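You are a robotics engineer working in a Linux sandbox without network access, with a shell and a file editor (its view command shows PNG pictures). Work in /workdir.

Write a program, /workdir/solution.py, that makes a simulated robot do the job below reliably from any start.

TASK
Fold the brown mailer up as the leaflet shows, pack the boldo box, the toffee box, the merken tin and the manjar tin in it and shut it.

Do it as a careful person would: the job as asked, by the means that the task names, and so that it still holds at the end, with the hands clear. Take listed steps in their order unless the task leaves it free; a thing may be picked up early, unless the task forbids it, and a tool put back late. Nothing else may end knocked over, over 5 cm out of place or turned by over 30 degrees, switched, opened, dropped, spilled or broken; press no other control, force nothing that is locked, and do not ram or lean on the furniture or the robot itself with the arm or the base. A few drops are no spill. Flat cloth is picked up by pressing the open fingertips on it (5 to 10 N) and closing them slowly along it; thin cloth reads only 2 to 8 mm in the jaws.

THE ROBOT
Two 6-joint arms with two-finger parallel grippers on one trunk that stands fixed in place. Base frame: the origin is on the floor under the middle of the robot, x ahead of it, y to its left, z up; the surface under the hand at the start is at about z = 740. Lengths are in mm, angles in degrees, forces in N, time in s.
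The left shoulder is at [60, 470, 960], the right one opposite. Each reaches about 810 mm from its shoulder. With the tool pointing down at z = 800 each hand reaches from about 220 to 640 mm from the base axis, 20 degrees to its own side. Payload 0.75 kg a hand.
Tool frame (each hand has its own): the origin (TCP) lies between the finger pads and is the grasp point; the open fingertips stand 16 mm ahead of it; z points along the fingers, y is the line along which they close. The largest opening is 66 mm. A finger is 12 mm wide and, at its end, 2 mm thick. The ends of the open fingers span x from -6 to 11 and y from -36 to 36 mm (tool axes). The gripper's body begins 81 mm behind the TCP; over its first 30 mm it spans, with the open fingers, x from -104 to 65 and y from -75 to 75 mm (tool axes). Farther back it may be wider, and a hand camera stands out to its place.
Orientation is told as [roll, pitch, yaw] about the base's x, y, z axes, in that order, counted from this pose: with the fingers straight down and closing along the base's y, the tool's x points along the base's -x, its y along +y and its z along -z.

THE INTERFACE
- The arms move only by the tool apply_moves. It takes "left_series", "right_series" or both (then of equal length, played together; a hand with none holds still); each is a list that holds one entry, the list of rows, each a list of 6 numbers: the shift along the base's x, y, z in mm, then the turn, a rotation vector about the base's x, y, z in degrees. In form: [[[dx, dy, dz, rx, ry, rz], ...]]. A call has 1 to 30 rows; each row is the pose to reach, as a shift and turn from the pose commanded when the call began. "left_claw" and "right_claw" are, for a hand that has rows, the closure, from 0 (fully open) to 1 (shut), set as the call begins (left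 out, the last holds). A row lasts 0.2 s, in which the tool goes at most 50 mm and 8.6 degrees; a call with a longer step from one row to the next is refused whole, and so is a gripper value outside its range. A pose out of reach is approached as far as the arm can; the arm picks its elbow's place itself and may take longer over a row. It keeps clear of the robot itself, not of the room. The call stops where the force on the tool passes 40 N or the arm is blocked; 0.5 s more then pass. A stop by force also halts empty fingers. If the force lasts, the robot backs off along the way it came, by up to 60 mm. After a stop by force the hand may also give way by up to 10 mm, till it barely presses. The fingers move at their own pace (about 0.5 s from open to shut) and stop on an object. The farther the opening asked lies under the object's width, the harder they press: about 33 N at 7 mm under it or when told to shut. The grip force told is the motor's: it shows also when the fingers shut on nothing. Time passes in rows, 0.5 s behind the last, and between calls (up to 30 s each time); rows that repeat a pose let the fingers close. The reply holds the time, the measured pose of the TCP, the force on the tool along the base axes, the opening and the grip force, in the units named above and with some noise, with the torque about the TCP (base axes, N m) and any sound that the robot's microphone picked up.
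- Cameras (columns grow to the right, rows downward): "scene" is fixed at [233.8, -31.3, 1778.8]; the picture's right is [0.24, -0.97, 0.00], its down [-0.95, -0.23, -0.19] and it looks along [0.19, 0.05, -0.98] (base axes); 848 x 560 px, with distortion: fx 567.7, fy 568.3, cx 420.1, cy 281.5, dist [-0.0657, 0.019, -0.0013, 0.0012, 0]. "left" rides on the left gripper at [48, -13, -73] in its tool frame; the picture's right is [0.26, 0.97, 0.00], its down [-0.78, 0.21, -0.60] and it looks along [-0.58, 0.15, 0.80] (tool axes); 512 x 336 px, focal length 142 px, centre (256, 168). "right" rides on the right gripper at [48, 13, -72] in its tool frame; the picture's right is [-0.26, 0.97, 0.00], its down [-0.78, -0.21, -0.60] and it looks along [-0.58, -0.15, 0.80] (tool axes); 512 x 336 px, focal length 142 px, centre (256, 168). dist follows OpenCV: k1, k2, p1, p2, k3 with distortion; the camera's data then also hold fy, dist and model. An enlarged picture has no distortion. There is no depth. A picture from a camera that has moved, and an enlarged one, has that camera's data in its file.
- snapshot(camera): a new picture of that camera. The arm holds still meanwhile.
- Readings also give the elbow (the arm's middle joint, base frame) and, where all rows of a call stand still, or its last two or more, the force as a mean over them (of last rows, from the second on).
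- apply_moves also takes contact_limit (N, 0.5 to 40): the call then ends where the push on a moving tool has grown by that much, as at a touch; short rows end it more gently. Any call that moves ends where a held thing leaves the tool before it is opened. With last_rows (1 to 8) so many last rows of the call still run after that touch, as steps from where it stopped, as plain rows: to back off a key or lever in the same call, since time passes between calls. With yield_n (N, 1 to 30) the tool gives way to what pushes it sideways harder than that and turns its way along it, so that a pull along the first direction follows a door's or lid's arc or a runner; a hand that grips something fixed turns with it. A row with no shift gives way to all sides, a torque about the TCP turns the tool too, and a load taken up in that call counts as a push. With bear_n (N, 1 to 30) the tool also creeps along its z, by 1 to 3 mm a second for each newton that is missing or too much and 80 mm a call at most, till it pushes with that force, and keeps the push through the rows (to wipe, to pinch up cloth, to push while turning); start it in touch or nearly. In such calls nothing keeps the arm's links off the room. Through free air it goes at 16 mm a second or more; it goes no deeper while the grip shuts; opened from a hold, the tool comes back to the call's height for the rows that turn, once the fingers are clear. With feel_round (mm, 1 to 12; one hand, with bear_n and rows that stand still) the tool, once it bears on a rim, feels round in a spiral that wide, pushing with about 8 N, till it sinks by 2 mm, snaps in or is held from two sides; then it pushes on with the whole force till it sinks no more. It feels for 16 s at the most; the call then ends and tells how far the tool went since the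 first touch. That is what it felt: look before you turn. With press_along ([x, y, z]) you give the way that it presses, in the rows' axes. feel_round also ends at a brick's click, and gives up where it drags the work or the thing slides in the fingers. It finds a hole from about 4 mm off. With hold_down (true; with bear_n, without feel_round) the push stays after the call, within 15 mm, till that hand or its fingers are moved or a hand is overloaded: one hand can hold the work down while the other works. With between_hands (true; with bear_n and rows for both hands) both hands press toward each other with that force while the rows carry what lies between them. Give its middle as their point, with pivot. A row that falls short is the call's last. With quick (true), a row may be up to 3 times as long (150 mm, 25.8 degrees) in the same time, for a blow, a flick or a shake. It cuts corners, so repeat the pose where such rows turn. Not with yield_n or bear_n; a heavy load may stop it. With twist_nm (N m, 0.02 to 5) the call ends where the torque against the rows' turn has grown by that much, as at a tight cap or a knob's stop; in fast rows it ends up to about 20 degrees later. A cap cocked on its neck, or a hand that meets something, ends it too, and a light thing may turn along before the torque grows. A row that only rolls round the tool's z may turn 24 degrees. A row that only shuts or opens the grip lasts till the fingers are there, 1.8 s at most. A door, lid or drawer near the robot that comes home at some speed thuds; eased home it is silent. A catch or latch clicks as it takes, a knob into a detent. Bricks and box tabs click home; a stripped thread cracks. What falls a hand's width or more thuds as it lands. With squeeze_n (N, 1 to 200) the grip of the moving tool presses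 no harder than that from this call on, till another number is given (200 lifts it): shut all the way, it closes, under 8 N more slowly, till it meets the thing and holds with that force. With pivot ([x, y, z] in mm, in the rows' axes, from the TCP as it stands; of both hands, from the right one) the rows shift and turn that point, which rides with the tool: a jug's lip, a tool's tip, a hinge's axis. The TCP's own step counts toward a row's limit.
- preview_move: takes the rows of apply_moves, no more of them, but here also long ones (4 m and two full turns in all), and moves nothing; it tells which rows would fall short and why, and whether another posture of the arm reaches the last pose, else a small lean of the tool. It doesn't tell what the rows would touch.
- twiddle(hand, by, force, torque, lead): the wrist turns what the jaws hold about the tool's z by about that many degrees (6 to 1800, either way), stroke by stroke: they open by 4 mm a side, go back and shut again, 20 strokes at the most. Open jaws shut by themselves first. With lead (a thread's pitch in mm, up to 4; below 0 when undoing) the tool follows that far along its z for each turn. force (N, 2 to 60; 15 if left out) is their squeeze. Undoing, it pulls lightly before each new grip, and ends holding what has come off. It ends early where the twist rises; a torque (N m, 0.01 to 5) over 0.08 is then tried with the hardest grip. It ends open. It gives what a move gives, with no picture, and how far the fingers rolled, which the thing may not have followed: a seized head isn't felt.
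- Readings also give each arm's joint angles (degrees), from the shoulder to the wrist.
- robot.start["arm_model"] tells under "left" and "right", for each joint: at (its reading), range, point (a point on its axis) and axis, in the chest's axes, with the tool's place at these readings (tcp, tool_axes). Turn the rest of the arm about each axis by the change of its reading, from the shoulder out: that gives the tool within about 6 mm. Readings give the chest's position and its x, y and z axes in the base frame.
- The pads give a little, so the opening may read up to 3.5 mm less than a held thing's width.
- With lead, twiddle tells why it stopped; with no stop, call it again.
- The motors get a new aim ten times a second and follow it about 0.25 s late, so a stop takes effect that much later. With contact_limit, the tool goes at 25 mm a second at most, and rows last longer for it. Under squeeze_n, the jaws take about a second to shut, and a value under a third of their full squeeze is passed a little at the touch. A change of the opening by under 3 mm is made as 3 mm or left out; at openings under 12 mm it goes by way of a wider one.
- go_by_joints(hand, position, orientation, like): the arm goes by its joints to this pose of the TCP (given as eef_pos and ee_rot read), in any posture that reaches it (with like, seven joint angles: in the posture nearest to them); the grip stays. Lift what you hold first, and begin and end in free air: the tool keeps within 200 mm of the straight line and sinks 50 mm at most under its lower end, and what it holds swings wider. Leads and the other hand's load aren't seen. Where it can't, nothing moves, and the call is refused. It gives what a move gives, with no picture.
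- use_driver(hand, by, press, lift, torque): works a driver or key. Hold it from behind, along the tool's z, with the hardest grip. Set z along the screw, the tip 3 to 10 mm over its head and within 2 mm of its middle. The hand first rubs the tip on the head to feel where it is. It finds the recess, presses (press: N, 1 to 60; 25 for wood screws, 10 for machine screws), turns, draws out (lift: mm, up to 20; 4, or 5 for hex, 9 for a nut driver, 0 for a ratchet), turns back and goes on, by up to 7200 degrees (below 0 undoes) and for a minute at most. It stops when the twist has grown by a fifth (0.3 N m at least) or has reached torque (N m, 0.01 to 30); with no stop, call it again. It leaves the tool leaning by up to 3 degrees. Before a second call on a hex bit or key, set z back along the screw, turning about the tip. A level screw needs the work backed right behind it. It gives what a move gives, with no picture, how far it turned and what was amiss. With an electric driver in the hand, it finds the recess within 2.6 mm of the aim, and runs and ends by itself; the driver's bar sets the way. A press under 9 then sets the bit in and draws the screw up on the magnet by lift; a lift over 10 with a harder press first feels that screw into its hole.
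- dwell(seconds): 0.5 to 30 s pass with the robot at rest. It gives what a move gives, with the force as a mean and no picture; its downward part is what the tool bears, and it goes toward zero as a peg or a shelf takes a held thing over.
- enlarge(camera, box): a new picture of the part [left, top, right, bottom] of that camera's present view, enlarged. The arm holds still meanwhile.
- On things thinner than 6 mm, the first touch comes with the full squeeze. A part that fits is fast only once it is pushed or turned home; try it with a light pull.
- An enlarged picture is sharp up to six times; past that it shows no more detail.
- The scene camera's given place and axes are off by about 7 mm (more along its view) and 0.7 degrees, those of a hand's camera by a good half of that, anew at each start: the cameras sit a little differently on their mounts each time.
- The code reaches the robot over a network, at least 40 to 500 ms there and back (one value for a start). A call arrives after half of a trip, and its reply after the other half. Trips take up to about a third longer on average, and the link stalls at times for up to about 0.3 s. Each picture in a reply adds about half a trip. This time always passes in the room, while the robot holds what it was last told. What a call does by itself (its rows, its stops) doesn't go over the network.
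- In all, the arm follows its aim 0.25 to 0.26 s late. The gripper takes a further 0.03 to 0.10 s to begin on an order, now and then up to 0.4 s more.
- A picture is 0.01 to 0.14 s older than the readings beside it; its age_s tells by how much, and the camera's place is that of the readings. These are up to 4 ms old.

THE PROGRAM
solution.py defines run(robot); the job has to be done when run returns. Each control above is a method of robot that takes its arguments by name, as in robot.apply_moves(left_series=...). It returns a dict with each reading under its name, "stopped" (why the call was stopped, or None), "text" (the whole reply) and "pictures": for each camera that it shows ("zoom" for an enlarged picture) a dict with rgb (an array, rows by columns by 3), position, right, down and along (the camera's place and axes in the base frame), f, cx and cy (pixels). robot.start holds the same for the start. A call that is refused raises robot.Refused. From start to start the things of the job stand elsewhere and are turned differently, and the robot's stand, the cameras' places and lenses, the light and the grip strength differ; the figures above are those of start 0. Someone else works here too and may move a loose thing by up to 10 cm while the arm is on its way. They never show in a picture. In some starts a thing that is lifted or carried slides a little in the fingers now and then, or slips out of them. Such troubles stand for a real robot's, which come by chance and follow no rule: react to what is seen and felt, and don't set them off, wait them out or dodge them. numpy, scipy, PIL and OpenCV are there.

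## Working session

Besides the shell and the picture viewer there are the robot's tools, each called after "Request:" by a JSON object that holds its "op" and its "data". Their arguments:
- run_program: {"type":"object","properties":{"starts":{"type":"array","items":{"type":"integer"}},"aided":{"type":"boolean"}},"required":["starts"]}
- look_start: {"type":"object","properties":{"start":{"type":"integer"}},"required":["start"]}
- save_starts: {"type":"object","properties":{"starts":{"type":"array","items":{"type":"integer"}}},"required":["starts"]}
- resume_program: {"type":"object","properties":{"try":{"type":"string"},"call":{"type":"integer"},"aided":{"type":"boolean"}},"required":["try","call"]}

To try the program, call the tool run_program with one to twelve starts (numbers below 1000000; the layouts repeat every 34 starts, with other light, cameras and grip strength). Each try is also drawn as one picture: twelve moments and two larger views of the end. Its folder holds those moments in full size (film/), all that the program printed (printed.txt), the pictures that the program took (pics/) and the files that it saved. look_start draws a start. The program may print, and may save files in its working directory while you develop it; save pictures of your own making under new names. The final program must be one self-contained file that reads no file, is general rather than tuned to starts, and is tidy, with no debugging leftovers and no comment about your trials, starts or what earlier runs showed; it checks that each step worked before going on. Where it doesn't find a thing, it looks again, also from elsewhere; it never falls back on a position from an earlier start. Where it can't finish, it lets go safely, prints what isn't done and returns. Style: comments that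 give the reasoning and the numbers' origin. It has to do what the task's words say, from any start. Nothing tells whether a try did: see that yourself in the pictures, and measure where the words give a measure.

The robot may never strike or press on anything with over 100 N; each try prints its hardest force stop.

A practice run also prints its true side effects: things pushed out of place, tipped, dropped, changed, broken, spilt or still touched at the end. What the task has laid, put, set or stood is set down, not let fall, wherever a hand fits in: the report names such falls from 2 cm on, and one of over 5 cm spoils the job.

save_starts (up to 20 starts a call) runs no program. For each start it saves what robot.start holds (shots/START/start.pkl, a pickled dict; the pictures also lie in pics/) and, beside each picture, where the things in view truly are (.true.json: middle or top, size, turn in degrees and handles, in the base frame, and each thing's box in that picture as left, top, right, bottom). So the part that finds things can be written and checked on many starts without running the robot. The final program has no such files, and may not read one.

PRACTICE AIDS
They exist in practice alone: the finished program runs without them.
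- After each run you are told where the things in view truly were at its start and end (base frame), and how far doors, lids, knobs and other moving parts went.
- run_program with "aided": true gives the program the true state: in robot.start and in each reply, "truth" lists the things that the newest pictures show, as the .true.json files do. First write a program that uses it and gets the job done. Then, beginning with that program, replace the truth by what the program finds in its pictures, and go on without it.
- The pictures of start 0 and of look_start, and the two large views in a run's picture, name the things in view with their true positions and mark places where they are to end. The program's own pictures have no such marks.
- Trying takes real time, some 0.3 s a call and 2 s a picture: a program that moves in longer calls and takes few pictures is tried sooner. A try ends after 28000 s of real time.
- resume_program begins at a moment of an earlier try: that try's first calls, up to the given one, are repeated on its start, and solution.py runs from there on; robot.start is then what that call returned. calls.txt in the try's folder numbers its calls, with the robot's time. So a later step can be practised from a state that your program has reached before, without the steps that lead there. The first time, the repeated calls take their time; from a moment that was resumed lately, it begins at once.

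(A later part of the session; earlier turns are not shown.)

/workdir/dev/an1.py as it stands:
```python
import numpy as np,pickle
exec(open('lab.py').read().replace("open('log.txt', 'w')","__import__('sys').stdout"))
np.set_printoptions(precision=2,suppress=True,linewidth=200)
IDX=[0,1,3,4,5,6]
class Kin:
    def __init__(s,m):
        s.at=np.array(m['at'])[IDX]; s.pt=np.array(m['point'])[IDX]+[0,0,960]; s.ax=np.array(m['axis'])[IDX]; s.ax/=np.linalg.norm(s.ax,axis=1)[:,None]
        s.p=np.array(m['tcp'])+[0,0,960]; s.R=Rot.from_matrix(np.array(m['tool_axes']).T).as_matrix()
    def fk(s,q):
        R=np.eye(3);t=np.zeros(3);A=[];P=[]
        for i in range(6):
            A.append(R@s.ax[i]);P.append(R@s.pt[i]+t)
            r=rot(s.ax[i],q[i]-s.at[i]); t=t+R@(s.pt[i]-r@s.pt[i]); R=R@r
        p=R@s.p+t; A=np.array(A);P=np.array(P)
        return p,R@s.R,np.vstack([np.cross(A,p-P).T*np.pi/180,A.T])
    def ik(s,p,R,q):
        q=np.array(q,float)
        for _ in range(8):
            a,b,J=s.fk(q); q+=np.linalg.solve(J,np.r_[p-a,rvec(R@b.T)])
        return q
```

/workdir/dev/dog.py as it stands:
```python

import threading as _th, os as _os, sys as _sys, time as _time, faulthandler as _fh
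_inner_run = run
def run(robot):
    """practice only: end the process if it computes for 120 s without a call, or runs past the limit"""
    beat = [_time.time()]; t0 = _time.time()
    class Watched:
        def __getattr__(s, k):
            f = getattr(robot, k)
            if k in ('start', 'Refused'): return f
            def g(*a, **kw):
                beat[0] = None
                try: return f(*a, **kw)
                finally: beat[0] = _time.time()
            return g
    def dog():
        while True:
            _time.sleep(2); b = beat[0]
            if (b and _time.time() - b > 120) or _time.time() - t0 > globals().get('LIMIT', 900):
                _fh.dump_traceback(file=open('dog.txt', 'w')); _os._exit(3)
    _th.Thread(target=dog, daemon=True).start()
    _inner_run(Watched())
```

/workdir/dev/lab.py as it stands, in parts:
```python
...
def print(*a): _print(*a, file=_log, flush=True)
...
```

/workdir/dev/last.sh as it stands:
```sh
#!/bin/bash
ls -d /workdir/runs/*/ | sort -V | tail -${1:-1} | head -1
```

View /workdir/tmp/v.png

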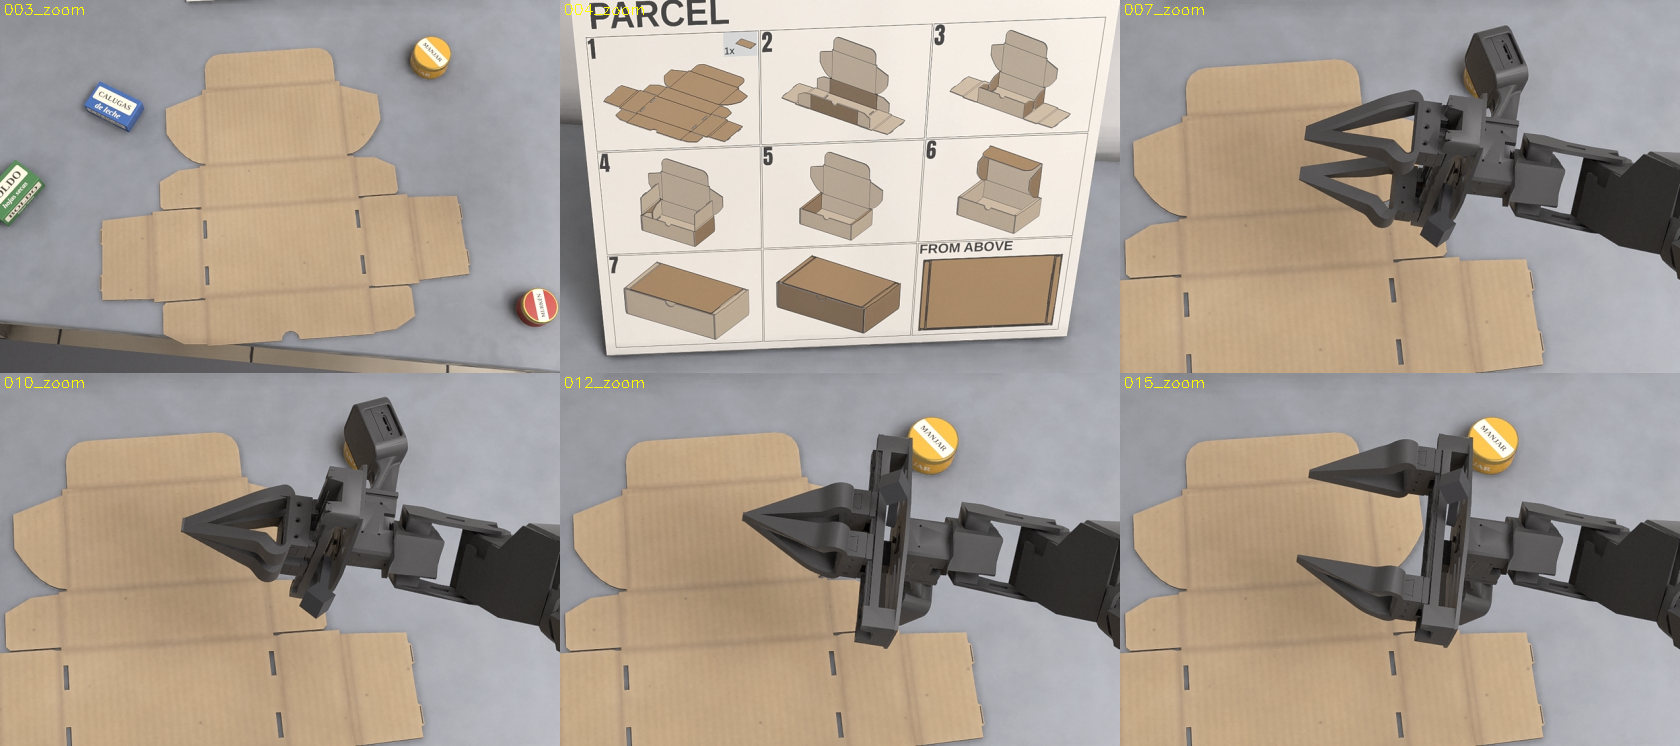

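View /workdir/runs/004_start35/pics/004_zoom.png

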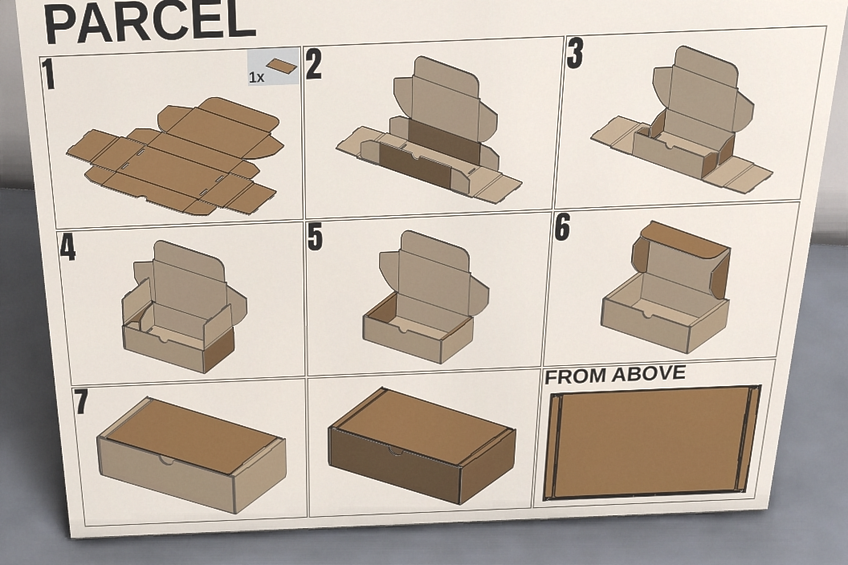

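```bash
cd /workdir; ls runs/009_start20; head -8 runs/009_start20/calls.txt; tail -3 runs/009_start20/calls.txt; cat runs/007_start20/log.txt | cut -c1-330 | head -40; python3 - <<'EOF'
import pickle
am,T,data=pickle.load(open('runs/009_start20/data.pkl','rb'))
print(am['left']); 
for k in ('brown mailer','lid','left inner wall','boldo box','merken tin'): print(T[k])
print(list(T))
print({k:v for k,v in data[0]['pic'].items() if k!='rgb'})
EOF
```

```text
calls.txt
data.pkl
film
film.png
log.txt
pics
printed.txt
solution.py
1 2.3 s apply_moves
2 2.5 s enlarge
3 5.6 s apply_moves
4 5.8 s snapshot
5 6.8 s apply_moves
6 9.5 s apply_moves
7 9.7 s snapshot
8 10.8 s apply_moves
146 186.6 s snapshot
147 187.7 s apply_moves
148 192.4 s apply_moves
[3] above | l tip [311.7 270.8 866. ] err [-1.3 -1.2  6. ] rot [ 0.5  0.3 -0.5] F [ 5.6 -1.7  0.1] w 66.0 | r tip [311.7 -62.9 821.6] err [-1.3 -4.9  1.6] rot [-0.9  0.3  0.6] F [-5.1 -4.6  3.7] w 0.0
[4] x20 | r tip [329.8 -62.9 820.3] err [-3.2 -4.9  0.3] rot [-0.8  0.4  0.5] F [-8.8 -8.2  3.8] w 0.0
[5] x0 | r tip [310.5 -60.9 812.8] err [-2.5 -2.9 -7.2] rot [-1.4  1.2  0.6] F [ 9.6 10.3 -6.8] w 0.0
[6] x-2 | r tip [309.6 -61.4 813.1] err [-1.4 -3.4 -6.9] rot [-1.4  1.   0.5] F [ 9.8 10.2 -6.9] w 0.0
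[7] x-4 | r tip [307.3 -61.  813.1] err [-1.7 -3.  -6.9] rot [-1.4  1.   0.5] F [10.1  9.4 -5.7] w 0.0
[8] x-6 | r tip [305.1 -61.7 812.8] err [-1.9 -3.7 -7.2] rot [-1.4  1.1  0.4] F [ 9.9 10.4 -6.6] w 0.0
[9] x-20 | r tip [291.1 -61.2 813.9] err [-1.9 -3.2 -6.1] rot [-1.4  0.9  0.6] F [ 8.9  8.4 -5.9] w 0.0
[10] x0 | r tip [310.1 -62.3 819.5] err [-2.9 -4.3 -0.5] rot [-0.8  0.5  0.2] F [-7.9 -7.2  2.4] w 0.0
[11] y20 | r tip [310.1 -43.6 819.7] err [-2.9 -5.6 -0.3] rot [-0.9  0.4  0.3] F [-8.2 -9.1  2.3] w 0.0
[13] y0 | r tip [311.  -60.  811.7] err [-2.  -2.  -8.3] rot [-1.4  0.8  0.5] F [ 7.9  9.8 -6.5] w 0.0
[14] y-2 | r tip [310.5 -61.7 812.3] err [-2.5 -1.7 -7.7] rot [-1.4  0.7  0.5] F [ 7.5  9.9 -6.8] w 0.0
[14] y-4 | r tip [310.8 -64.  812.5] err [-2.2 -2.  -7.5] rot [-1.4  0.7  0.5] F [ 8.7 10.5 -7.6] w 0.0
[15] y-6 | r tip [311.2 -66.1 813.3] err [-1.8 -2.1 -6.7] rot [-1.3  0.7  0.5] F [ 6.8  9.5 -8.3] w 0.0
[16] y-20 | r tip [311.2 -79.7 813.8] err [-1.8 -1.7 -6.2] rot [-1.3  0.7  0.5] F [ 8.1  9.3 -7.1] w 0.0
[18] y0 | r tip [309.4 -63.5 820.2] err [-3.6 -5.5  0.2] rot [-0.9  0.6  0.5] F [-6.9 -8.4  3.1] w 0.0
[19] z20 | r tip [308.6 -65.3 827. ] err [ -4.4  -7.3 -13. ] rot [-1.9  1.3  0.3] F [ 0.3 -0.4 -8.1] w 0.0
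[20] z0 | r tip [311.3 -60.4 823.4] err [-1.7 -2.4  3.4] rot [-0.6  0.4  0.6] F [-1.7 -3.1  4.7] w 0.0
[21] z-2 | r tip [312.2 -60.2 821.2] err [-0.8 -2.2  3.2] rot [-0.6  0.3  0.5] F [-2.  -2.3  5.2] w 0.0
[22] z-4 | r tip [312.3 -60.1 819.1] err [-0.7 -2.1  3.1] rot [-0.6  0.3  0.5] F [-1.5 -2.6  5.4] w 0.0
[23] z-6 | r tip [312.9 -59.5 818.3] err [-0.1 -1.5  4.3] rot [-0.4  0.2  0.5] F [0.7 0.2 5.8] w 0.0
[24] z-20 | r tip [313.1 -58.5 805. ] err [ 0.1 -0.5  5. ] rot [-0.3  0.1  0.7] F [1.7 2.1 4.6] w 0.0
[25] z0 | r tip [310.3 -63.5 810.1] err [-2.7 -5.5 -9.9] rot [-1.6  1.   0.2] F [ 3.6  3.9 -8.6] w 0.0
[29] dwell | r tip [310.5 -63.2 811. ] err [-2.5 -5.2 -9. ] rot [-1.5  1.   0.4] F [ 3.   3.8 -8. ] w 0.0
[30] low | r tip [311.8 -59.9 760.9] err [-1.2 -1.9  5.9] rot [-0.4  0.2  0.8] F [ 0.5 -1.1  4.7] w 0.0
[31] step | r tip [312.3 -59.4 758.5] err [-0.7 -1.4  5.5] rot [-0.3  0.2  0.6] F [0.9 0.5 4. ] w 0.0
[32] step | r tip [311.8 -59.8 755.8] err [-1.2 -1.8  4.8] rot [-0.3  0.2  0.6] F [ 0.3 -1.   5.2] w 0.0
[33] step | r tip [311.8 -60.  753.9] err [-1.2 -2.   4.9] rot [-0.3  0.2  0.5] F [-0.4 -1.7  4.7] w 0.0
[34] step | r tip [311.7 -60.3 751.5] err [-1.3 -2.3  4.5] rot [-0.3  0.2  0.6] F [ 0.2 -1.2  4.4] w 0.0
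[35] step | r tip [311.3 -60.5 749. ] err [-1.7 -2.5  4. ] rot [-0.4  0.3  0.4] F [-0.8 -3.   5.6] w 0.0
[36] step | r tip [311.5 -59.9 748.7] err [-1.5 -1.9  5.7] rot [-0.3  0.2  0.4] F [-3.9 -5.9  9.3] w 0.0
[36] step | r tip [311.9 -59.2 748.5] err [-1.1 -1.2  7.5] rot [-0.   0.2  0.3] F [-5.4 -7.  12.4] w 0.0
[37] step | r tip [312.5 -58.5 748.5] err [-0.5 -0.5  9.5] rot [0.2 0.1 0.3] F [-4.3 -7.4 14.1] w 0.0
[41] dwell | r tip [312.7 -58.2 748.5] err [-0.3 -0.2  9.5] rot [0.3 0.1 0.4] F [-5.  -6.7 14.1] w 0.0
[42] up | r tip [308.9 -63.8 811.2] err [-4.1 -5.8 -8.8] rot [-1.6  1.2  0.3] F [ 2.4  2.9 -8.1] w 0.0
[44] low | r tip [311.7 -59.4 759.9] err [-1.3 -1.4  4.9] rot [-0.5  0.2  0.6] F [-0.5 -2.   4.6] w 0.0
STOPPED stopped in row 9 (right hand): the force on the tool changed by as much as was asked; the commanded pose now l
[46] touch | r tip [311.2 -59.5 748.5] err [0. 0. 0.] rot [0. 0. 0.] F [ 0.2  2.7 -1.4] w 0.0
[49] bear | r tip [313.  -57.  748.4] err [ 1.8  2.6 -0.1] rot [ 0.6 -0.2 -0.1] F [-5.5 -9.2 17.7] w 0.0
t: 48.9
left_eef_pos: [312.9, 279.4, 879.0]
{'at': [52.68, 19.98, 0.0, 73.73, 0.0, 87.28, 52.45], 'range': [[-175.0, 175.0], [-104.0, 70.0], [0.0, 0.0], [2.0, 178.0], [-175.0, 175.0], [-105.0, 126.0], [-175.0, 175.0]], 'point': [[60.0, 470.0, -48.0], [60.0, 470.0, 0.0], [60.0, 470.0, 0.0], [156.1, 344.0, 261.6], [277.1, 185.3, 248.7], [337.6, 105.9, 242.2], [336.5, 107.3, 137.5]], 'axis': [[0.0, 0.0, -1.0], [0.7953, 0.6063, 0.0], [0.0, 0.0, 0.0], [0.7953, 0.6063, 0.0], [-0.605, 0.7936, 0.0647], [0.7953, 0.6063, 0.0], [0.0104, -0.0137, 0.9999]], 'slides': [False, False, False, False, False, False, False], 'tcp': [335.6, 108.6, 42.5], 'tool_axes': [[-0.9999, 0.0031, 0.0097], [0.0033, 0.9999, 0.0136], [-0.0096, 0.0137, -0.9999]]}
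{'name': 'brown mailer', 'centre': [313.0, 2.0, 741.0], 'size': [206.0, 113.0, 3.0], 'yaw': -90.0, 'tilt': 0, 'foot_top_z': [740.0, 743.0]}
{'name': 'brown mailer lid', 'centre': [483.0, 3.0, 741.0], 'moves': 'turns', 'axis': [0.01, -1.0, 0.0], 'pivot': [428.0, 3.0, 741.0], 'now': -0.0, 'shut_open': [90.0, 0.0]}
{'name': 'brown mailer left inner wall', 'centre': [311.0, 200.0, 741.0], 'handles': [[311.0, 222.0, 741.0]], 'moves': 'turns', 'axis': [1.0, 0.01, 0.0], 'pivot': [312.0, 171.0, 741.0], 'now': 0.0, 'shut_open': [90.0, 0.0]}
{'name': 'boldo box', 'centre': [413.0, 261.0, 755.0], 'size': [70.0, 42.0, 30.0], 'yaw': -174.0, 'tilt': 0, 'foot_top_z': [740.0, 770.0]}
{'name': 'merken tin', 'centre': [308.0, -301.0, 755.0], 'size': [42.0, 42.0, 30.0], 'yaw': -153.0, 'tilt': 0, 'foot_top_z': [740.0, 770.0]}
['brown mailer', 'boldo box', 'inside', 'toffee box', 'merken tin', 'manjar tin', 'left outer wall', 'left back ear', 'left wall top', 'left inner wall', 'left front ear', 'back wall', 'front wall', 'left lid wing', 'right inner wall', 'right wall top', 'right outer wall', 'right back ear', 'right front ear', 'lid', 'right lid wing', 'tuck flap']
{'position': array([352.4,  37.3, 901.2]), 'right': array([0.5849, 0.8111, 0.0014]), 'down': array([ 0.6579, -0.4754,  0.5841]), 'along': array([ 0.4744, -0.3407, -0.8117]), 'f': 142.1, 'cx': 256.0, 'cy': 168.0, 'age_s': 0.044}
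```

```bash
mkdir -p /workdir/src && cd /workdir/src && cat > p1_base.py <<'EOF'
import cv2
import numpy as np
from scipy.ndimage import map_coordinates
from scipy.optimize import least_squares
from scipy.spatial.transform import Rotation

X, Y, Z = np.eye(3)
DOWN = np.diag([-1.0, 1, -1])       # tool axes with the fingers straight down, closing along y
TIP = np.array([2.5, 0, 16.0])      # midway between the fingertips, in tool axes
HANDS = ('left', 'right')
SIDE = {'left': 1, 'right': -1}


class Failed(Exception):
    """A step could not be done; the text says which."""


def vec(*a):
    return np.array(a, float)


def unit(v):
    return v / np.linalg.norm(v)


def rot(axis, deg=1.0):
    """Rotation matrix of the rotation vector axis * deg (degrees)."""
    x, y, z = np.radians(np.asarray(axis, float) * deg)
    a = (x * x + y * y + z * z) ** 0.5 + 1e-12
    k = np.array([[0, -z, y], [z, 0, -x], [-y, x, 0]]) / a
    return np.eye(3) + np.sin(a) * k + (1 - np.cos(a)) * k @ k


def rvec(R):
    return np.degrees(Rotation.from_matrix(R).as_rotvec())


def cross(a, b):
    return a[..., [1, 2, 0]] * b[..., [2, 0, 1]] - a[..., [2, 0, 1]] * b[..., [1, 2, 0]]


def tool(azimuth, tilt, spin=0.0):
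    """Tool axes with the fingers tilted from straight down toward the azimuth, then spun about
    themselves. With no spin the jaws close sideways, at +-90 in the plane of the tilt."""
    return rot(Z, azimuth) @ rot(Y, -tilt) @ DOWN @ rot(Z, spin)


# ---------------------------------------------------------------- the arms

class Arm:
    """One arm: where its tool truly is for given readings, and what to command to get there."""

    JOINTS = [0, 1, 3, 4, 5, 6]     # the third of the seven listed joints is a dummy
    # Corrections to the readings, with their expected size: joint zeros (deg), give under
    # gravity (deg per N m), the hand camera's seat (mm, deg) and the arm's foot (mm, deg).
    PRIOR = np.r_[np.zeros(6), 0, 0.25, 0.2, 0, 0, np.zeros(12)]
    SPREAD = np.r_[1, 1, 1, 3, 3, 3, 0.1, 0.2, 0.3, 0.3, 0.3, 3, 3, 3, 0.4, 0.4, 0.4, 10, 10, 10, 0.6, 0.6, 0.6]

    def __init__(self, hand, start):
        model = start['arm_model'][hand]
        chest = np.array(start['chest position'], float)
        self.hand = hand
        self.zero = np.array(model['at'])[self.JOINTS]
        self.range = np.array(model['range'])[self.JOINTS]
        self.points = np.array(model['point'])[self.JOINTS] + chest
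        self.axes = np.array([unit(a) for a in np.array(model['axis'])[self.JOINTS]])
        self.tcp = np.array(model['tcp']) + chest
        self.tcp_axes = Rotation.from_matrix(np.array(model['tool_axes']).T).as_matrix()
        self.fix = self.PRIOR.copy()
        self.read(start)
        self.restart()

    def chain(self, q):
        """Tip, tool axes, Jacobian (per degree) and gravity torques at joint angles q."""
        R, t, A, P = np.eye(3), np.zeros(3), np.zeros((6, 3)), np.zeros((6, 3))
        for i in range(6):
            A[i], P[i] = R @ self.axes[i], R @ self.points[i] + t
            r = rot(self.axes[i], q[i] - self.zero[i])
            t, R = t + R @ (self.points[i] - r @ self.points[i]), R @ r
        tcp, R = R @ self.tcp + t, R @ self.tcp_axes
        tip = tcp + R @ TIP
        # Link masses (kg) and their middles, estimated for an arm of this size.
        mass = vec(0, 0.8, 0.35, 0.4, 0.15, 0.65)
        middle = np.array([P[0], 0.3 * P[1] + 0.7 * P[2], (P[2] + P[3]) / 2, (P[3] + P[4]) / 2,
                           P[4] + 45 * R[:, 2], tcp + R @ vec(-15, 0, -105)])
        lever = np.cumsum((mass[:, None] * middle)[::-1], 0)[::-1] - np.cumsum(mass[::-1])[::-1, None] * P
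        gravity = 9.81e-3 * (A * cross(lever, -Z)).sum(1)
        return tip, R, np.vstack([np.radians(cross(A, tip - P)).T, A.T]), gravity

    def true(self, q, fix=None):
        """Like chain, for where the tool truly is when the joints read q."""
        fix = self.fix if fix is None else fix
        gravity = self.chain(q)[3]
        tip, R, J, _ = self.chain(q + fix[:6] + np.r_[0, fix[6:11]] * gravity)
        foot, turn = self.points[1], rot(fix[20:23])
        return foot + turn @ (tip - foot) + fix[17:20], turn @ R, J, gravity

    @staticmethod
    def solve(model, tip, R, q):
        """Joint angles near q at which the model reaches the pose, or None."""
        for _ in range(25):
            p, Q, J, _ = model(q)
            miss = np.r_[tip - p, rvec(R @ Q.T)]
            if np.abs(miss).max() < 0.02:
                return q
            step = np.linalg.solve(J.T @ J + 1e-5 * np.eye(6), J.T @ miss)
            q = q + step * min(1, 25 / np.abs(step).max())
        return None

    def reach(self, tip, R, q):
        """Joint readings for a true pose, or None if it lies within 4 degrees of a joint's stop."""
        q = self.solve(self.true, tip, R, q)
        inside = q is not None and (q > self.range[:, 0] + 4).all() and (q < self.range[:, 1] - 4).all()
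        return q if inside else None

    def read(self, reply):
        R = Rotation.from_euler('xyz', reply[self.hand + '_ee_rot'], degrees=True).as_matrix() @ DOWN
        self.reading = (np.array(reply[self.hand + '_eef_pos']) + R @ TIP, R)
        joints = np.array(reply[self.hand + '_joint angles'])[self.JOINTS]
        q = self.solve(self.chain, *self.reading, joints)
        self.q = joints if q is None else q
        self.tip, self.R = self.true(self.q)[:2]
        self.force = np.array(reply[self.hand + '_contact_force'])
        self.width = reply[self.hand + '_gripper_width']

    def restart(self):
        """Take the present pose as the commanded one, as the robot does after a stop."""
        self.command = self.reading
        self.aim_q, self.drag = self.q.copy(), np.zeros(6)
        self.aim = (self.tip, self.R)
        self.offset = (np.zeros(3), np.eye(3))

    def command_for(self, q, drag):
        """The pose to command so that the joints come to rest at q. Each joint stops short by its
        friction on the side it comes from (drag, -1 to 1) and sags under gravity. The numbers
        (degrees, and degrees per N m) were fitted to readings of free moves."""
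        gravity = self.chain(q)[3]
        friction = vec(0.09, 0.28 + 0.07 * abs(gravity[1]), 0.45, 0.22, 0.2, 0.18)
        tip, R = self.chain(q + friction * drag - vec(0, 0.15, 0.07, 0.4, 0.25, 0) * gravity)[:2]
        return tip + self.offset[0], self.offset[1] @ R

    def learn(self):
        """In free air, what is left between aim and pose is an offset of the command."""
        tip, R = self.chain(self.aim_q)[:2]
        self.offset = (self.offset[0] + tip - self.reading[0], R @ self.reading[1].T @ self.offset[1])


class Rig:
    """Moves the fingertips along paths given in true coordinates."""

    def __init__(self, robot):
        self.robot = robot
        self.arm = {h: Arm(h, robot.start) for h in HANDS}

    def take(self, reply):
        if 'left_eef_pos' in reply:
            for arm in self.arm.values():
                arm.read(reply)
        return reply

    def plan(self, ways, speed):
        """Rows (true pose, joints, drag) for each hand; way points are (tip, axes), None keeps one."""
        last = {h: (self.arm[h].aim, self.arm[h].aim_q, self.arm[h].drag) for h in ways}
        rows = {h: [] for h in ways}
        for i in range(max(len(w) for w in ways.values())):
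            legs = {}
            for h, way in ways.items():
                (p0, R0), (p1, R1) = last[h][0], way[min(i, len(way) - 1)]
                legs[h] = (p0, R0, 0 * p0 if p1 is None else p1 - p0, 0 * p0 if R1 is None else rvec(R1 @ R0.T))
            # A row lasts 0.2 s; 6.5 degrees leave room under the limit of 8.6 for friction's share.
            count = max(max(np.linalg.norm(d) / (0.2 * speed), np.linalg.norm(w) / 6.5) for _, _, d, w in legs.values())
            count = max(1, int(np.ceil(count - 1e-6)))
            for h, (p0, R0, shift, turn) in legs.items():
                for k in range(1, count + 1):
                    pose = (p0 + shift * k / count, rot(turn, k / count) @ R0)
                    q = self.arm[h].reach(*pose, last[h][1])
                    if q is None:
                        raise Failed(f'the {h} hand cannot reach {np.round(pose[0])}')
                    last[h] = (pose, q, np.clip(last[h][2] + (q - last[h][1]) / 0.08, -1, 1))
                    rows[h].append(last[h])
        return rows

    def move(self, ways, speed=150, claw=None, hold=0, free=False, **options):
        """Play way points of one or both hands; returns why the robot stopped, or None.
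        free says that the move ends touching nothing, so its miss can be learned from."""
        rows = self.plan(ways, speed)
        steps = {h: [(row, self.arm[h].command_for(*row[1:])) for row in r + r[-1:] * hold] for h, r in rows.items()}
        steps = self.within_limits(steps)
        for first in range(0, len(next(iter(steps.values()))), 30):
            call = dict(options)
            for h, step in steps.items():
                tip, R = self.arm[h].command
                call[h + '_series'] = [[np.r_[p - Q @ TIP - tip + R @ TIP, rvec(Q @ R.T)].tolist()
                                        for _, (p, Q) in step[first:first + 30]]]
                if claw and h in claw:
                    call[h + '_claw'] = float(claw[h])
            reply = self.take(self.robot.apply_moves(**call))
            if reply['stopped'] or 'out of reach' in reply['text']:
                for h in steps:
                    self.arm[h].restart()
                return reply['stopped'] or 'out of reach'
            for h, step in steps.items():
                arm = self.arm[h]
                (arm.aim, arm.aim_q, arm.drag), arm.command = step[first:first + 30][-1]
        for h in (ways if free is True else free or ()):
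            self.arm[h].learn()
        return None

    def within_limits(self, steps):
        """Split the rows that the corrections have made longer than 50 mm or 8.6 degrees."""
        out = {h: [] for h in steps}
        last = {h: self.arm[h].command for h in steps}
        for both in zip(*steps.values()):
            legs = {h: (p - last[h][0], rvec(R @ last[h][1].T)) for h, (_, (p, R)) in zip(steps, both)}
            parts = 1 + int(max(max(np.linalg.norm(d) / 46, np.linalg.norm(w) / 8.4) for d, w in legs.values()))
            for h, (row, command) in zip(steps, both):
                out[h] += [(row, (last[h][0] + legs[h][0] * k / parts, rot(legs[h][1], k / parts) @ last[h][1]))
                           for k in range(1, parts + 1)]
                last[h] = command
        return out

    def settle(self, hands, within=0.8):
        """Repeat the last aim in free air till the tips are that close to it."""
        for _ in range(3):
            off = [h for h in hands if np.linalg.norm(self.arm[h].tip - self.arm[h].aim[0]) > within]
            if not off:
                break
            for h in off:
                arm = self.arm[h]
                arm.learn_back()
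            self.move({h: [(None, None)] for h in off}, free=True)

    def picture(self, camera):
        return self.take(self.robot.snapshot(camera=camera))['pictures'][camera]
EOF
cd /workdir && python3 - <<'EOF'
import pickle
s=pickle.load(open('shots/20/start.pkl','rb')); print([k for k in s]); print(s['chest position'])
EOF
```

```text
['stopped', 'text', 't', 'left_eef_pos', 'left_ee_rot', 'left_contact_force', 'left_wrist_torque', 'left_gripper_width', 'left_grip_force', 'left_joint angles', 'left_elbow', 'right_eef_pos', 'right_ee_rot', 'right_contact_force', 'right_wrist_torque', 'right_gripper_width', 'right_grip_force', 'right_joint angles', 'right_elbow', 'chest position', 'chest axes', 'pictures', 'arm_model']
[0.1, -0.1, 959.9]
```

```bash
cd /workdir/src && python3 - <<'EOF'
s=open('p1_base.py').read()
s=s.replace("""        self.offset = (self.offset[0] + tip - self.reading[0], R @ self.reading[1].T @ self.offset[1])
""","""        self.offset = (self.offset[0] + tip - self.reading[0], R @ self.reading[1].T @ self.offset[1])
        self.aim_q = self.q.copy()

    def seat(self, picture):
        \"\"\"The hand camera's nominal place and axes, from the tip and in tool axes.\"\"\"
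        tip, R = self.reading
        place, axes = given_pose(picture)
        return R.T @ (place - tip), R.T @ axes

    def camera(self, q, seat, fix=None):
        \"\"\"The hand camera's true place and axes.\"\"\"
        fix = self.fix if fix is None else fix
        tip, R = self.true(q, fix)[:2]
        return tip + R @ (seat[0] + fix[11:14]), R @ rot(fix[14:17]) @ seat[1]

    def calibrate(self, sights):
        \"\"\"Fit the corrections to (joints, seat, measured camera pose); returns the misses in mm.\"\"\"
        def misses(fix):
            poses = [(self.camera(q, seat, fix), seen) for q, seat, seen in sights]
            return np.array([np.r_[p - seen[0], 3 * rvec(R @ seen[1].T)] for (p, R), seen in poses])

        # A picture places the camera to about 0.4 mm; one degree counts as 3 mm.
        fit = least_squares(lambda f: np.r_[misses(f).ravel() / 0.4, (f - self.PRIOR) / self.SPREAD], self.fix,
                            x_scale=self.SPREAD, loss='soft_l1', f_scale=2, max_nfev=8)
        self.fix = fit.x
        self.tip, self.R = self.true(self.q)[:2]
        self.aim = self.true(self.aim_q)[:2]
        return np.linalg.norm(misses(self.fix), axis=1)
""")
s=s.replace("""            for h in off:
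                arm = self.arm[h]
                arm.learn_back()
""","").replace("/ 0.08, -1, 1","/ 0.04, -1, 1")
s=s.replace("""# ---------------------------------------------------------------- the arms
""","""def given_pose(picture):
    \"\"\"A camera's place and its axes (right, down, along) as the robot tells them.\"\"\"
    axes = np.column_stack([picture['right'], picture['down'], picture['along']])
    return np.array(picture['position'], float), Rotation.from_matrix(axes).as_matrix()


# ---------------------------------------------------------------- the arms
""")
open('p1_base.py','w').write(s)
EOF
cd /workdir/dev && cat > cal_off.py <<'EOF'
import pickle,time,sys
exec(open('../src/p1_base.py').read())
np.set_printoptions(precision=2,suppress=True,linewidth=200)
import vis0
res={}
for st in (20,23,14):
    am,T,data=pickle.load(open(f'../runs/009_start{st}/data.pkl','rb'))
    start=pickle.load(open(f'../shots/{st}/start.pkl','rb'))
    m=T['brown mailer']; d=np.array(T['left inner wall']['centre'])-T['right inner wall']['centre']; yaw=np.degrees(np.arctan2(-d[0],d[1]))
    W=lambda P:np.c_[P,np.full(len(P),2.8)]@rot(Z,yaw).T+[*m['centre'][:2],740]
    res[st]={}
    for h in HANDS:
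        a=Arm(h,start); S=[]
        for d in data:
            if d['h']!=h or d['pic'] is None: continue
            f=vis0.fit(d['pic'],W)
            if f is None or f[1]<120 or f[2]>.2: continue
            a.read(d['r']); S.append((a.q,a.seat(d['pic']),f[0]))
        t=time.time(); e=a.calibrate(S); print(st,h,len(S),'t %.1f'%(time.time()-t),'med %.2f max %.2f'%(np.median(e),e.max()),a.fix); res[st][h]=a.fix
pickle.dump(res,open('fix.pkl','wb'))
EOF
timeout 300 python3 cal_off.py
```

```text
20 left 22 t 2.0 med 0.82 max 2.41 [ 0.39  0.64 -0.95 -1.54 -1.71 -2.62 -0.03  0.2   0.16 -0.12 -0.05  1.84  0.35  2.3   0.25  0.2   0.06 -7.52 -1.05 -0.72 -0.07 -0.26 -0.14]
20 right 23 t 2.1 med 0.81 max 1.73 [ 0.45 -0.18 -0.24 -2.06 -0.14  1.15 -0.01  0.23  0.18 -0.01  0.    2.27  1.13  1.88  0.01 -0.21  0.01  1.33  3.14 -2.44  0.02 -0.15  0.16]
23 left 21 t 1.7 med 0.95 max 3.41 [ 0.17  0.73 -0.37 -0.82 -0.18  5.55 -0.03  0.28  0.18 -0.15 -0.05 -4.28 -2.35  5.54  0.38  0.08 -0.02  2.01 -1.82 -0.57 -0.17 -0.71 -0.06]
23 right 24 t 1.7 med 1.88 max 4.97 [  0.04  -0.33  -0.15   1.47  -4.05   1.01  -0.02   0.23   0.21  -0.    -0.    -0.2    1.39  -0.66   0.01   0.03  -0.   -10.38  -2.9    1.6    0.07  -0.04   0.01]
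14 left 21 t 2.0 med 1.06 max 2.37 [-0.75  0.77 -1.25  2.93 -0.85  0.6  -0.05  0.28  0.17  0.   -0.06 -4.53  3.1   6.36 -0.11  0.09 -0.03 -5.17  0.34 -1.55 -0.35 -0.21  0.26]
14 right 23 t 2.3 med 0.68 max 2.09 [-0.48  0.43 -1.09  1.76 -1.69  0.13 -0.04  0.26  0.2  -0.02  0.02 -2.61 -1.92  2.63  0.11  0.18  0.01 -8.85 -1.31  0.06  0.3   0.22 -0.17]
```

```bash
cd /workdir/src && python3 - <<'EOF'
s=open('p1_base.py').read()
a=s.index("        fit = least_squares(lambda f: np.r_[misses(f)"); b=s.index("        self.tip, self.R = self.true(self.q)[:2]\n        self.aim = self.true(self.aim_q)")
s=s[:a]+"""        self.fix = refine(lambda f: misses(f).ravel() / 0.4, self.fix, self.PRIOR, self.SPREAD, (30, 4, 2.5, 2.5))[0]
"""+s[b:]
s=s.replace("""def tool(azimuth""",'''def refine(misses, x, prior, spread, tolerances):
    """Gauss-Newton steps on misses (in units of their noise), with x held near its prior. Each step
    discounts the misses beyond its tolerance. Returns x and its remaining spread."""
    for tolerance in tolerances:
        r = misses(x)
        J = np.column_stack([(misses(x + 0.01 * step) - r) / 0.01 for step in np.diag(spread)])
        weight = 1 / (1 + (r / tolerance) ** 2)
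        inverse = np.linalg.inv(J.T @ (weight[:, None] * J) + np.eye(len(x)))
        x = x - spread * (inverse @ (J.T @ (weight * r) + (x - prior) / spread))
    return x, spread * np.sqrt(np.diag(inverse))


def tool(azimuth''').replace("from scipy.optimize import least_squares\n","")
open('p1_base.py','w').write(s)
EOF
cd ../dev; timeout 300 python3 cal_off.py
cat > harness.py <<'EOF'

# ---------------------------------------------------------------- practice harness
import pickle, base64, traceback, builtins
np.set_printoptions(precision=1, suppress=True, linewidth=220)
_log = open('log.txt', 'w')
def log(*a): builtins.print(*a, file=_log, flush=True)
TRUTH = {}; CALLS = [0]; MARKS = {}; LAST = {}
SHORT = {'left': 'L', 'right': 'R', 'front': 'f', 'back': 'b', 'outer': 'out', 'inner': 'in', 'wall': '', 'lid wing': 'wing', ' flap': '', ' ': ''}
def short(k):
    for a, b in SHORT.items(): k = k.replace(a, b)
    return k
def note_truth(r):
    for t in r.get('truth') or []: TRUTH[t['name'].replace('brown mailer ', '')] = t
def angles(tag=''):
    if 'brown mailer' not in TRUTH: return
    m = TRUTH['brown mailer']
    log('   >>', tag, m['centre'], m['yaw'] + 90, 'tilt', m['tilt'], ' '.join(f"{short(k)}={t['now']:.0f}" for k, t in sorted(TRUTH.items()) if abs(t.get('now', 0)) > 0.9))
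def show(rig, tag, hs=HANDS, M=None):
    f = (lambda p: p) if M is None else M
    log(f"[{CALLS[0]}] {tag}", *[f"| {h[0]} {f(rig.arm[h].tip)} err {rig.arm[h].tip - rig.arm[h].aim[0]} F {np.round(rig.arm[h].force).astype(int)} w {rig.arm[h].width:.1f}" for h in hs])
class Logged:
    def __init__(s, robot): s._r = robot; s.start = robot.start; s.Refused = robot.Refused; note_truth(robot.start)
    def __getattr__(s, k):
        f = getattr(s._r, k)
        def g(*a, **kw):
            r = f(*a, **kw); CALLS[0] += 1; note_truth(r); LAST['r'] = r
            extra = [l for l in r['text'].split('\n') if l and not l.startswith(('t:', 'left_', 'right_', 'chest', 'left joints', 'right joints', 'truth', 'picture'))]
            if extra and k not in ('snapshot', 'enlarge'): log(f'   ![{CALLS[0]}]', ' / '.join(extra)[:300])
            return r
        return g
def mark(name, *objs):
    """state to resume from"""
    rig = objs[0]; robot = rig.robot; rig.robot = None
    MARKS[name] = (CALLS[0], pickle.dumps((objs, TRUTH))); rig.robot = robot
    pickle.dump(MARKS, open('marks.pkl', 'wb')); log(f'--- mark {name} at call {CALLS[0]}')
def restore(robot):
    class U(pickle.Unpickler):
        def find_class(s, m, n): return globals()[n] if n in globals() and isinstance(globals()[n], type) else super().find_class(m, n)
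    import io
    CALLS[0] = RESUME[0]; objs, truth = U(io.BytesIO(base64.b64decode(RESUME[1]))).load()
    TRUTH.update(truth); objs[0].robot = robot; note_truth(robot.start)
    return objs
import sys as _s, types as _t
if __name__ not in _s.modules or _s.modules[__name__].__dict__ is not globals():
    _m = _t.ModuleType(__name__); _m.__getattr__ = lambda k: globals()[k] if k in globals() else object.__getattribute__(_m, k); _s.modules[__name__] = _m
def zoom(rig, P, half=150):
    p = LAST.get('scene') or rig.robot.start['pictures'].get('scene') or rig.picture('scene'); LAST['scene'] = p
    d = np.array(P) - p['position']; z = d @ p['along']
    c = vec(p['cx'] + p['f'] * (d @ p['right']) / z, p['cy'] + p['f'] * (d @ p['down']) / z); w = half * p['f'] / z
    return rig.take(rig.robot.enlarge(camera='scene', box=[int(c[0] - 1.5 * w), int(c[1] - w), int(c[0] + 1.5 * w), int(c[1] + w)]))['pictures']['zoom']
def true_frame():
    m = TRUTH['brown mailer']; return vec(*m['centre'][:2], 740), rot(Z, m['yaw'] + 90)
def M(u, v, z=0.):
    o, R = true_frame(); return o + R @ vec(u, v, z)
def Mi(p):
    o, R = true_frame(); return R.T @ (p - o)
def guarded(f):
    def run(robot):
        try: f(Logged(robot))
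        except Exception: log(traceback.format_exc()[-900:]); builtins.print('EXC', traceback.format_exc()[-200:])
    return run
EOF
cat > mk.py <<'EOF'
"""mk.py experiment.py [rundir mark]: builds ../solution.py"""
import sys,glob,pickle,base64,os
os.chdir('/workdir/dev')
parts=[open(f).read() for f in sorted(glob.glob('../src/p*.py'))]+[open('harness.py').read()]
fix=pickle.load(open('fix.pkl','rb'))
parts.append('FIX = '+repr({s:{h:[round(float(x),3) for x in v] for h,v in d.items()} for s,d in fix.items()})+'\n')
if len(sys.argv)>2:
    d=sys.argv[2]; d=d if os.path.isdir(d) else glob.glob(f'../runs/{d}*')[0]
    n,b=pickle.load(open(d+'/marks.pkl','rb'))[sys.argv[3]]
    parts.append(f'RESUME = ({n}, {base64.b64encode(b)!r})\n'); print('resume',os.path.basename(d),'call',n)
else: parts.append('RESUME = None\n')
parts+=[open(sys.argv[1]).read(),open('dog.py').read()]
src='\n'.join(parts); compile(src,'solution.py','exec'); open('../solution.py','w').write(src)
EOF
cat > e2.py <<'EOF'
LIMIT = 500
@guarded
def run(robot):
    rig = Rig(robot); L, R = rig.arm['left'], rig.arm['right']
    for h in HANDS:
        a = rig.arm[h]; a.fix = np.array(FIX[20][h]); a.read(robot.start); a.restart()
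    rig.move({'left': [(vec(330, 400, 960), DOWN)], 'right': [(vec(330, -400, 960), DOWN)]}, 200, free=True); show(rig, 'park')
    zoom(rig, M(80, 0), 220); angles()
    # holder: right hand on the floor; worker: left hand at the left inner wall's edge
    rig.move({'right': [(M(0, -60, 25), tool(90, 15))], 'left': [(M(0, 280, 60), tool(-90, 30, -90))]}, 200, claw={'right': 1}, free=True); show(rig, 'above', M=Mi)
    rig.settle(HANDS); show(rig, 'settled', M=Mi)
    for z in (10, 6, 3, 0, -3, -6):
        rig.move({'right': [(M(0, -60, z), None)]}, 40); show(rig, f'z{z}', ['right'], Mi)
    mark('hold', rig)
    # lower finger's tip is 35 mm from the middle
    for tilt in (30,):
        Rt = tool(-90, tilt, -90); low = Rt[:, 1] * 35 * -np.sign(Rt[2, 1])
        def at(v, z): return [(M(0, v, z) - low, Rt)]
        rig.move({'left': at(238, 15)}, 100, free=True); rig.settle(['left']); show(rig, 'pre', ['left'], lambda p: Mi(p + low))
        for v, z in ((238, 4), (238, 1), (238, -1), (238, -3), (228, -3), (224, -3), (220, -3), (216, -3), (212, -3), (212, 2), (212, 8), (208, 20), (200, 35)):
            rig.move({'left': at(v, z)}, 40); show(rig, f'{v} {z}', ['left'], lambda p: Mi(p + low)); angles()
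        zoom(rig, M(0, 150), 120); rig.picture('left')
EOF
python3 mk.py e2.py
```

```text
20 left 22 t 1.1 med 0.80 max 2.53 [ 0.41  0.6  -0.89 -1.53 -1.71 -2.61 -0.02  0.19  0.15 -0.11 -0.04  1.82  0.37  2.28  0.25  0.2   0.06 -7.42 -1.05 -0.78 -0.05 -0.25 -0.14]
20 right 23 t 1.1 med 0.56 max 1.64 [ 0.5   0.   -0.37 -2.12 -0.2   1.21 -0.02  0.25  0.18 -0.03 -0.01  2.4   1.14  2.81  0.02 -0.31  0.02  1.44  2.11 -0.6  -0.02 -0.1   0.18]
23 left 21 t 1.1 med 0.94 max 3.46 [ 0.17  0.71 -0.38 -0.82 -0.16  5.54 -0.03  0.27  0.15 -0.12 -0.05 -4.33 -2.32  5.58  0.37  0.07 -0.03  1.86 -1.71 -0.53 -0.13 -0.68 -0.06]
23 right 24 t 1.2 med 0.91 max 2.54 [ -0.4    0.95  -1.38   1.56  -4.18   0.37  -0.09   0.38   0.23  -0.06  -0.01  -1.08   2.27  -3.65  -0.15   0.36  -0.04 -15.78  -1.41   1.88   0.13  -0.    -0.15]
14 left 21 t 1.0 med 1.07 max 2.49 [-0.74  0.69 -1.19  2.94 -0.85  0.6  -0.04  0.27  0.15  0.01 -0.06 -4.51  3.13  6.29 -0.11  0.09 -0.03 -5.08  0.23 -1.69 -0.32 -0.19  0.27]
14 right 23 t 1.1 med 0.68 max 2.00 [-0.44  0.36 -0.93  1.78 -1.72  0.17 -0.04  0.25  0.24 -0.05  0.02 -2.58 -1.67  2.34  0.11  0.17 -0.   -7.96 -1.26 -0.39  0.32  0.17 -0.16]
```

Request:
{"op": "run_program", "data": {"starts": [20], "aided": true}}

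```text
start 20: the program ran to its end; ended at 15 s after 12 calls; force stops 0; side effects: parcel is still touched; picture: runs/010_start20/film.png
truly, at the start (base frame, mm): brown mailer middle [313.0, 2.0, 741.0], turned -90.0 degrees; boldo box middle [413.0, 261.0, 755.0], turned -174.0 degrees; brown mailer inside top [317.0, 2.0, 743.0], turned -90.0 degrees; toffee box middle [558.0, 157.0, 751.0], turned 59.0 degrees; merken tin middle [308.0, -301.0, 755.0], turned -153.0 degrees; manjar tin middle [527.0, -396.0, 755.0], turned -165.0 degrees; brown mailer left outer wall middle [312.0, 135.0, 741.0], turned to -0.0 degrees (shut 90.0, open 0.0); brown mailer left back ear middle [397.0, 128.0, 741.0], turned to 0.0 degrees (shut 90.0, open 0.0); brown mailer left wall top middle [312.0, 168.0, 741.0], turned to 0.0 degrees (shut 90.0, open 0.0); brown mailer left inner wall middle [311.0, 200.0, 741.0], turned to 0.0 degrees (shut 90.0, open 0.0); brown mailer left front ear middle [227.0, 127.0, 741.0], turned to -0.0 degrees (shut 90.0, open 0.0); brown mailer back wall middle [399.0, 3.0, 741.0], turned to -0.0 degrees (shut 90.0, open 0.0); brown mailer front wall middle [227.0, 2.0, 741.0], turned to 0.0 degrees (shut 90.0, open 0.0); brown mailer left lid wing middle [483.0, 117.0, 741.0], turned to 0.0 degrees (shut 90.0, open 0.0); brown mailer right inner wall middle [314.0, -196.0, 741.0], turned to 0.0 degrees (shut 90.0, open 0.0); brown mailer right wall top middle [314.0, -164.0, 741.0], turned to 0.0 degrees (shut 90.0, open 0.0)
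truly, at the end (base frame, mm): brown mailer middle [318.0, 11.0, 741.0], turned -90.0 degrees; boldo box middle [413.0, 261.0, 755.0], turned -174.0 degrees; brown mailer inside top [322.0, 11.0, 743.0], turned -90.0 degrees; toffee box middle [558.0, 157.0, 751.0], turned 59.0 degrees; merken tin middle [308.0, -301.0, 755.0], turned -153.0 degrees; manjar tin middle [527.0, -396.0, 755.0], turned -165.0 degrees; brown mailer right outer wall middle [319.0, -122.0, 741.0], turned to 0.0 degrees (shut 90.0, open 0.0); brown mailer right wall top middle [319.0, -155.0, 742.0], turned to -0.0 degrees (shut 90.0, open 0.0); brown mailer right front ear middle [234.0, -114.0, 742.0], turned to 0.0 degrees (shut 90.0, open 0.0); brown mailer right back ear middle [403.0, -114.0, 742.0], turned to 0.0 degrees (shut 90.0, open 0.0); brown mailer front wall middle [233.0, 11.0, 742.0], turned to 0.1 degrees (shut 90.0, open 0.0); brown mailer back wall middle [404.0, 11.0, 742.0], turned to 0.0 degrees (shut 90.0, open 0.0); brown mailer left inner wall middle [318.0, 209.0, 742.0], turned to 0.0 degrees (shut 90.0, open 0.0); brown mailer right inner wall middle [319.0, -187.0, 742.0], turned to -0.0 degrees (shut 90.0, open 0.0); brown mailer left wall top middle [318.0, 177.0, 742.0], turned to 0.0 degrees (shut 90.0, open 0.0); brown mailer left outer wall middle [318.0, 144.0, 742.0], turned to 0.2 degrees (shut 90.0, open 0.0)
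truly, parts that move: brown mailer left outer wall turns from 90 (shut) to 0 (open) degrees: -0 at the start, -0 to 0.2 on the way, 0.2 at the end; brown mailer left back ear turns from 90 (shut) to 0 (open) degrees: 0 at the start, 0 to 0 on the way, 0 at the end; brown mailer left wall top turns from 90 (shut) to 0 (open) degrees: 0 at the start, 0 to 0 on the way, 0 at the end; brown mailer left inner wall turns from 90 (shut) to 0 (open) degrees: 0 at the start, 0 to 0 on the way, 0 at the end; brown mailer left front ear turns from 90 (shut) to 0 (open) degrees: -0 at the start, -0 to -0 on the way, -0 at the end; brown mailer back wall turns from 90 (shut) to 0 (open) degrees: -0 at the start, -0 to -0 on the way, 0 at the end; brown mailer front wall turns from 90 (shut) to 0 (open) degrees: 0 at the start, 0 to 0.1 on the way, 0.1 at the end; brown mailer left lid wing turns from 90 (shut) to 0 (open) degrees: 0 at the start, 0 to 0 on the way, 0 at the end
EXC le.dumps((objs, TRUTH))); rig.robot = robot
                             ~~~~~~~~~~~~^^^^^^^^^^^^^^^
_pickle.PicklingError: Can't pickle <class '<run_path>.Rig'>: import of module '<run_path>' failed
```

```bash
cd /workdir; d=$(dev/last.sh); echo $d; cat $d/log.txt
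```

```text
/workdir/runs/010_start20/
[1] park | l [329.4 399.  968.8] err [-0.6 -1.   8.8] F [ 9 -2  2] w 66.0 | r [ 331.5 -399.4  967.7] err [1.5 0.6 7.7] F [10  4  3] w 66.0
   >>  [313.0, 2.0, 741.0] 0.0 tilt 0 
[3] above | l [  0.2 280.4  59.1] err [ 0.2  0.4 -0.9] F [2 1 4] w 66.0 | r [ -2.9 -61.3  23.8] err [-2.9 -1.3 -1.2] F [ -7 -10   4] w 0.0
[6] settled | l [  1.4 280.7  60.2] err [1.4 0.7 0.2] F [ 0  1 -8] w 66.0 | r [ -0.9 -58.8  25.9] err [-0.9  1.2  0.9] F [-7 -9  2] w 0.0
[7] z10 | r [  0.6 -58.5  10.2] err [0.6 1.5 0.2] F [1 3 4] w 0.0
[8] z6 | r [  0.6 -60.2   5. ] err [ 0.6 -0.2 -1. ] F [ 0 -1  5] w 0.0
[9] z3 | r [  0.9 -60.9   4.3] err [0.9 0.1 1.3] F [-2 -3  9] w 0.0
[10] z0 | r [  1.2 -60.3   4.3] err [2.2 0.7 4.3] F [ -7 -11  11] w 0.0
[11] z-3 | r [  1.  -60.8   4.1] err [3.  2.2 7.1] F [ -7 -10  15] w 0.0
[12] z-6 | r [  1.5 -60.7   3.9] err [3.5 3.3 9.9] F [-10 -14  20] w 0.0
Traceback (most recent call last):
  File "solution.py", line 333, in run
    try: f(Logged(robot))
         ~^^^^^^^^^^^^^^^
  File "solution.py", line 354, in run
    mark('hold', rig)
    ~~~~^^^^^^^^^^^^^
  File "solution.py", line 308, in mark
    MARKS[name] = (CALLS[0], pickle.dumps((objs, TRUTH))); rig.robot = robot
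                             ~~~~~~~~~~~~^^^^^^^^^^^^^^^
_pickle.PicklingError: Can't pickle <class '<run_path>.Rig'>: import of module '<run_path>' failed
```

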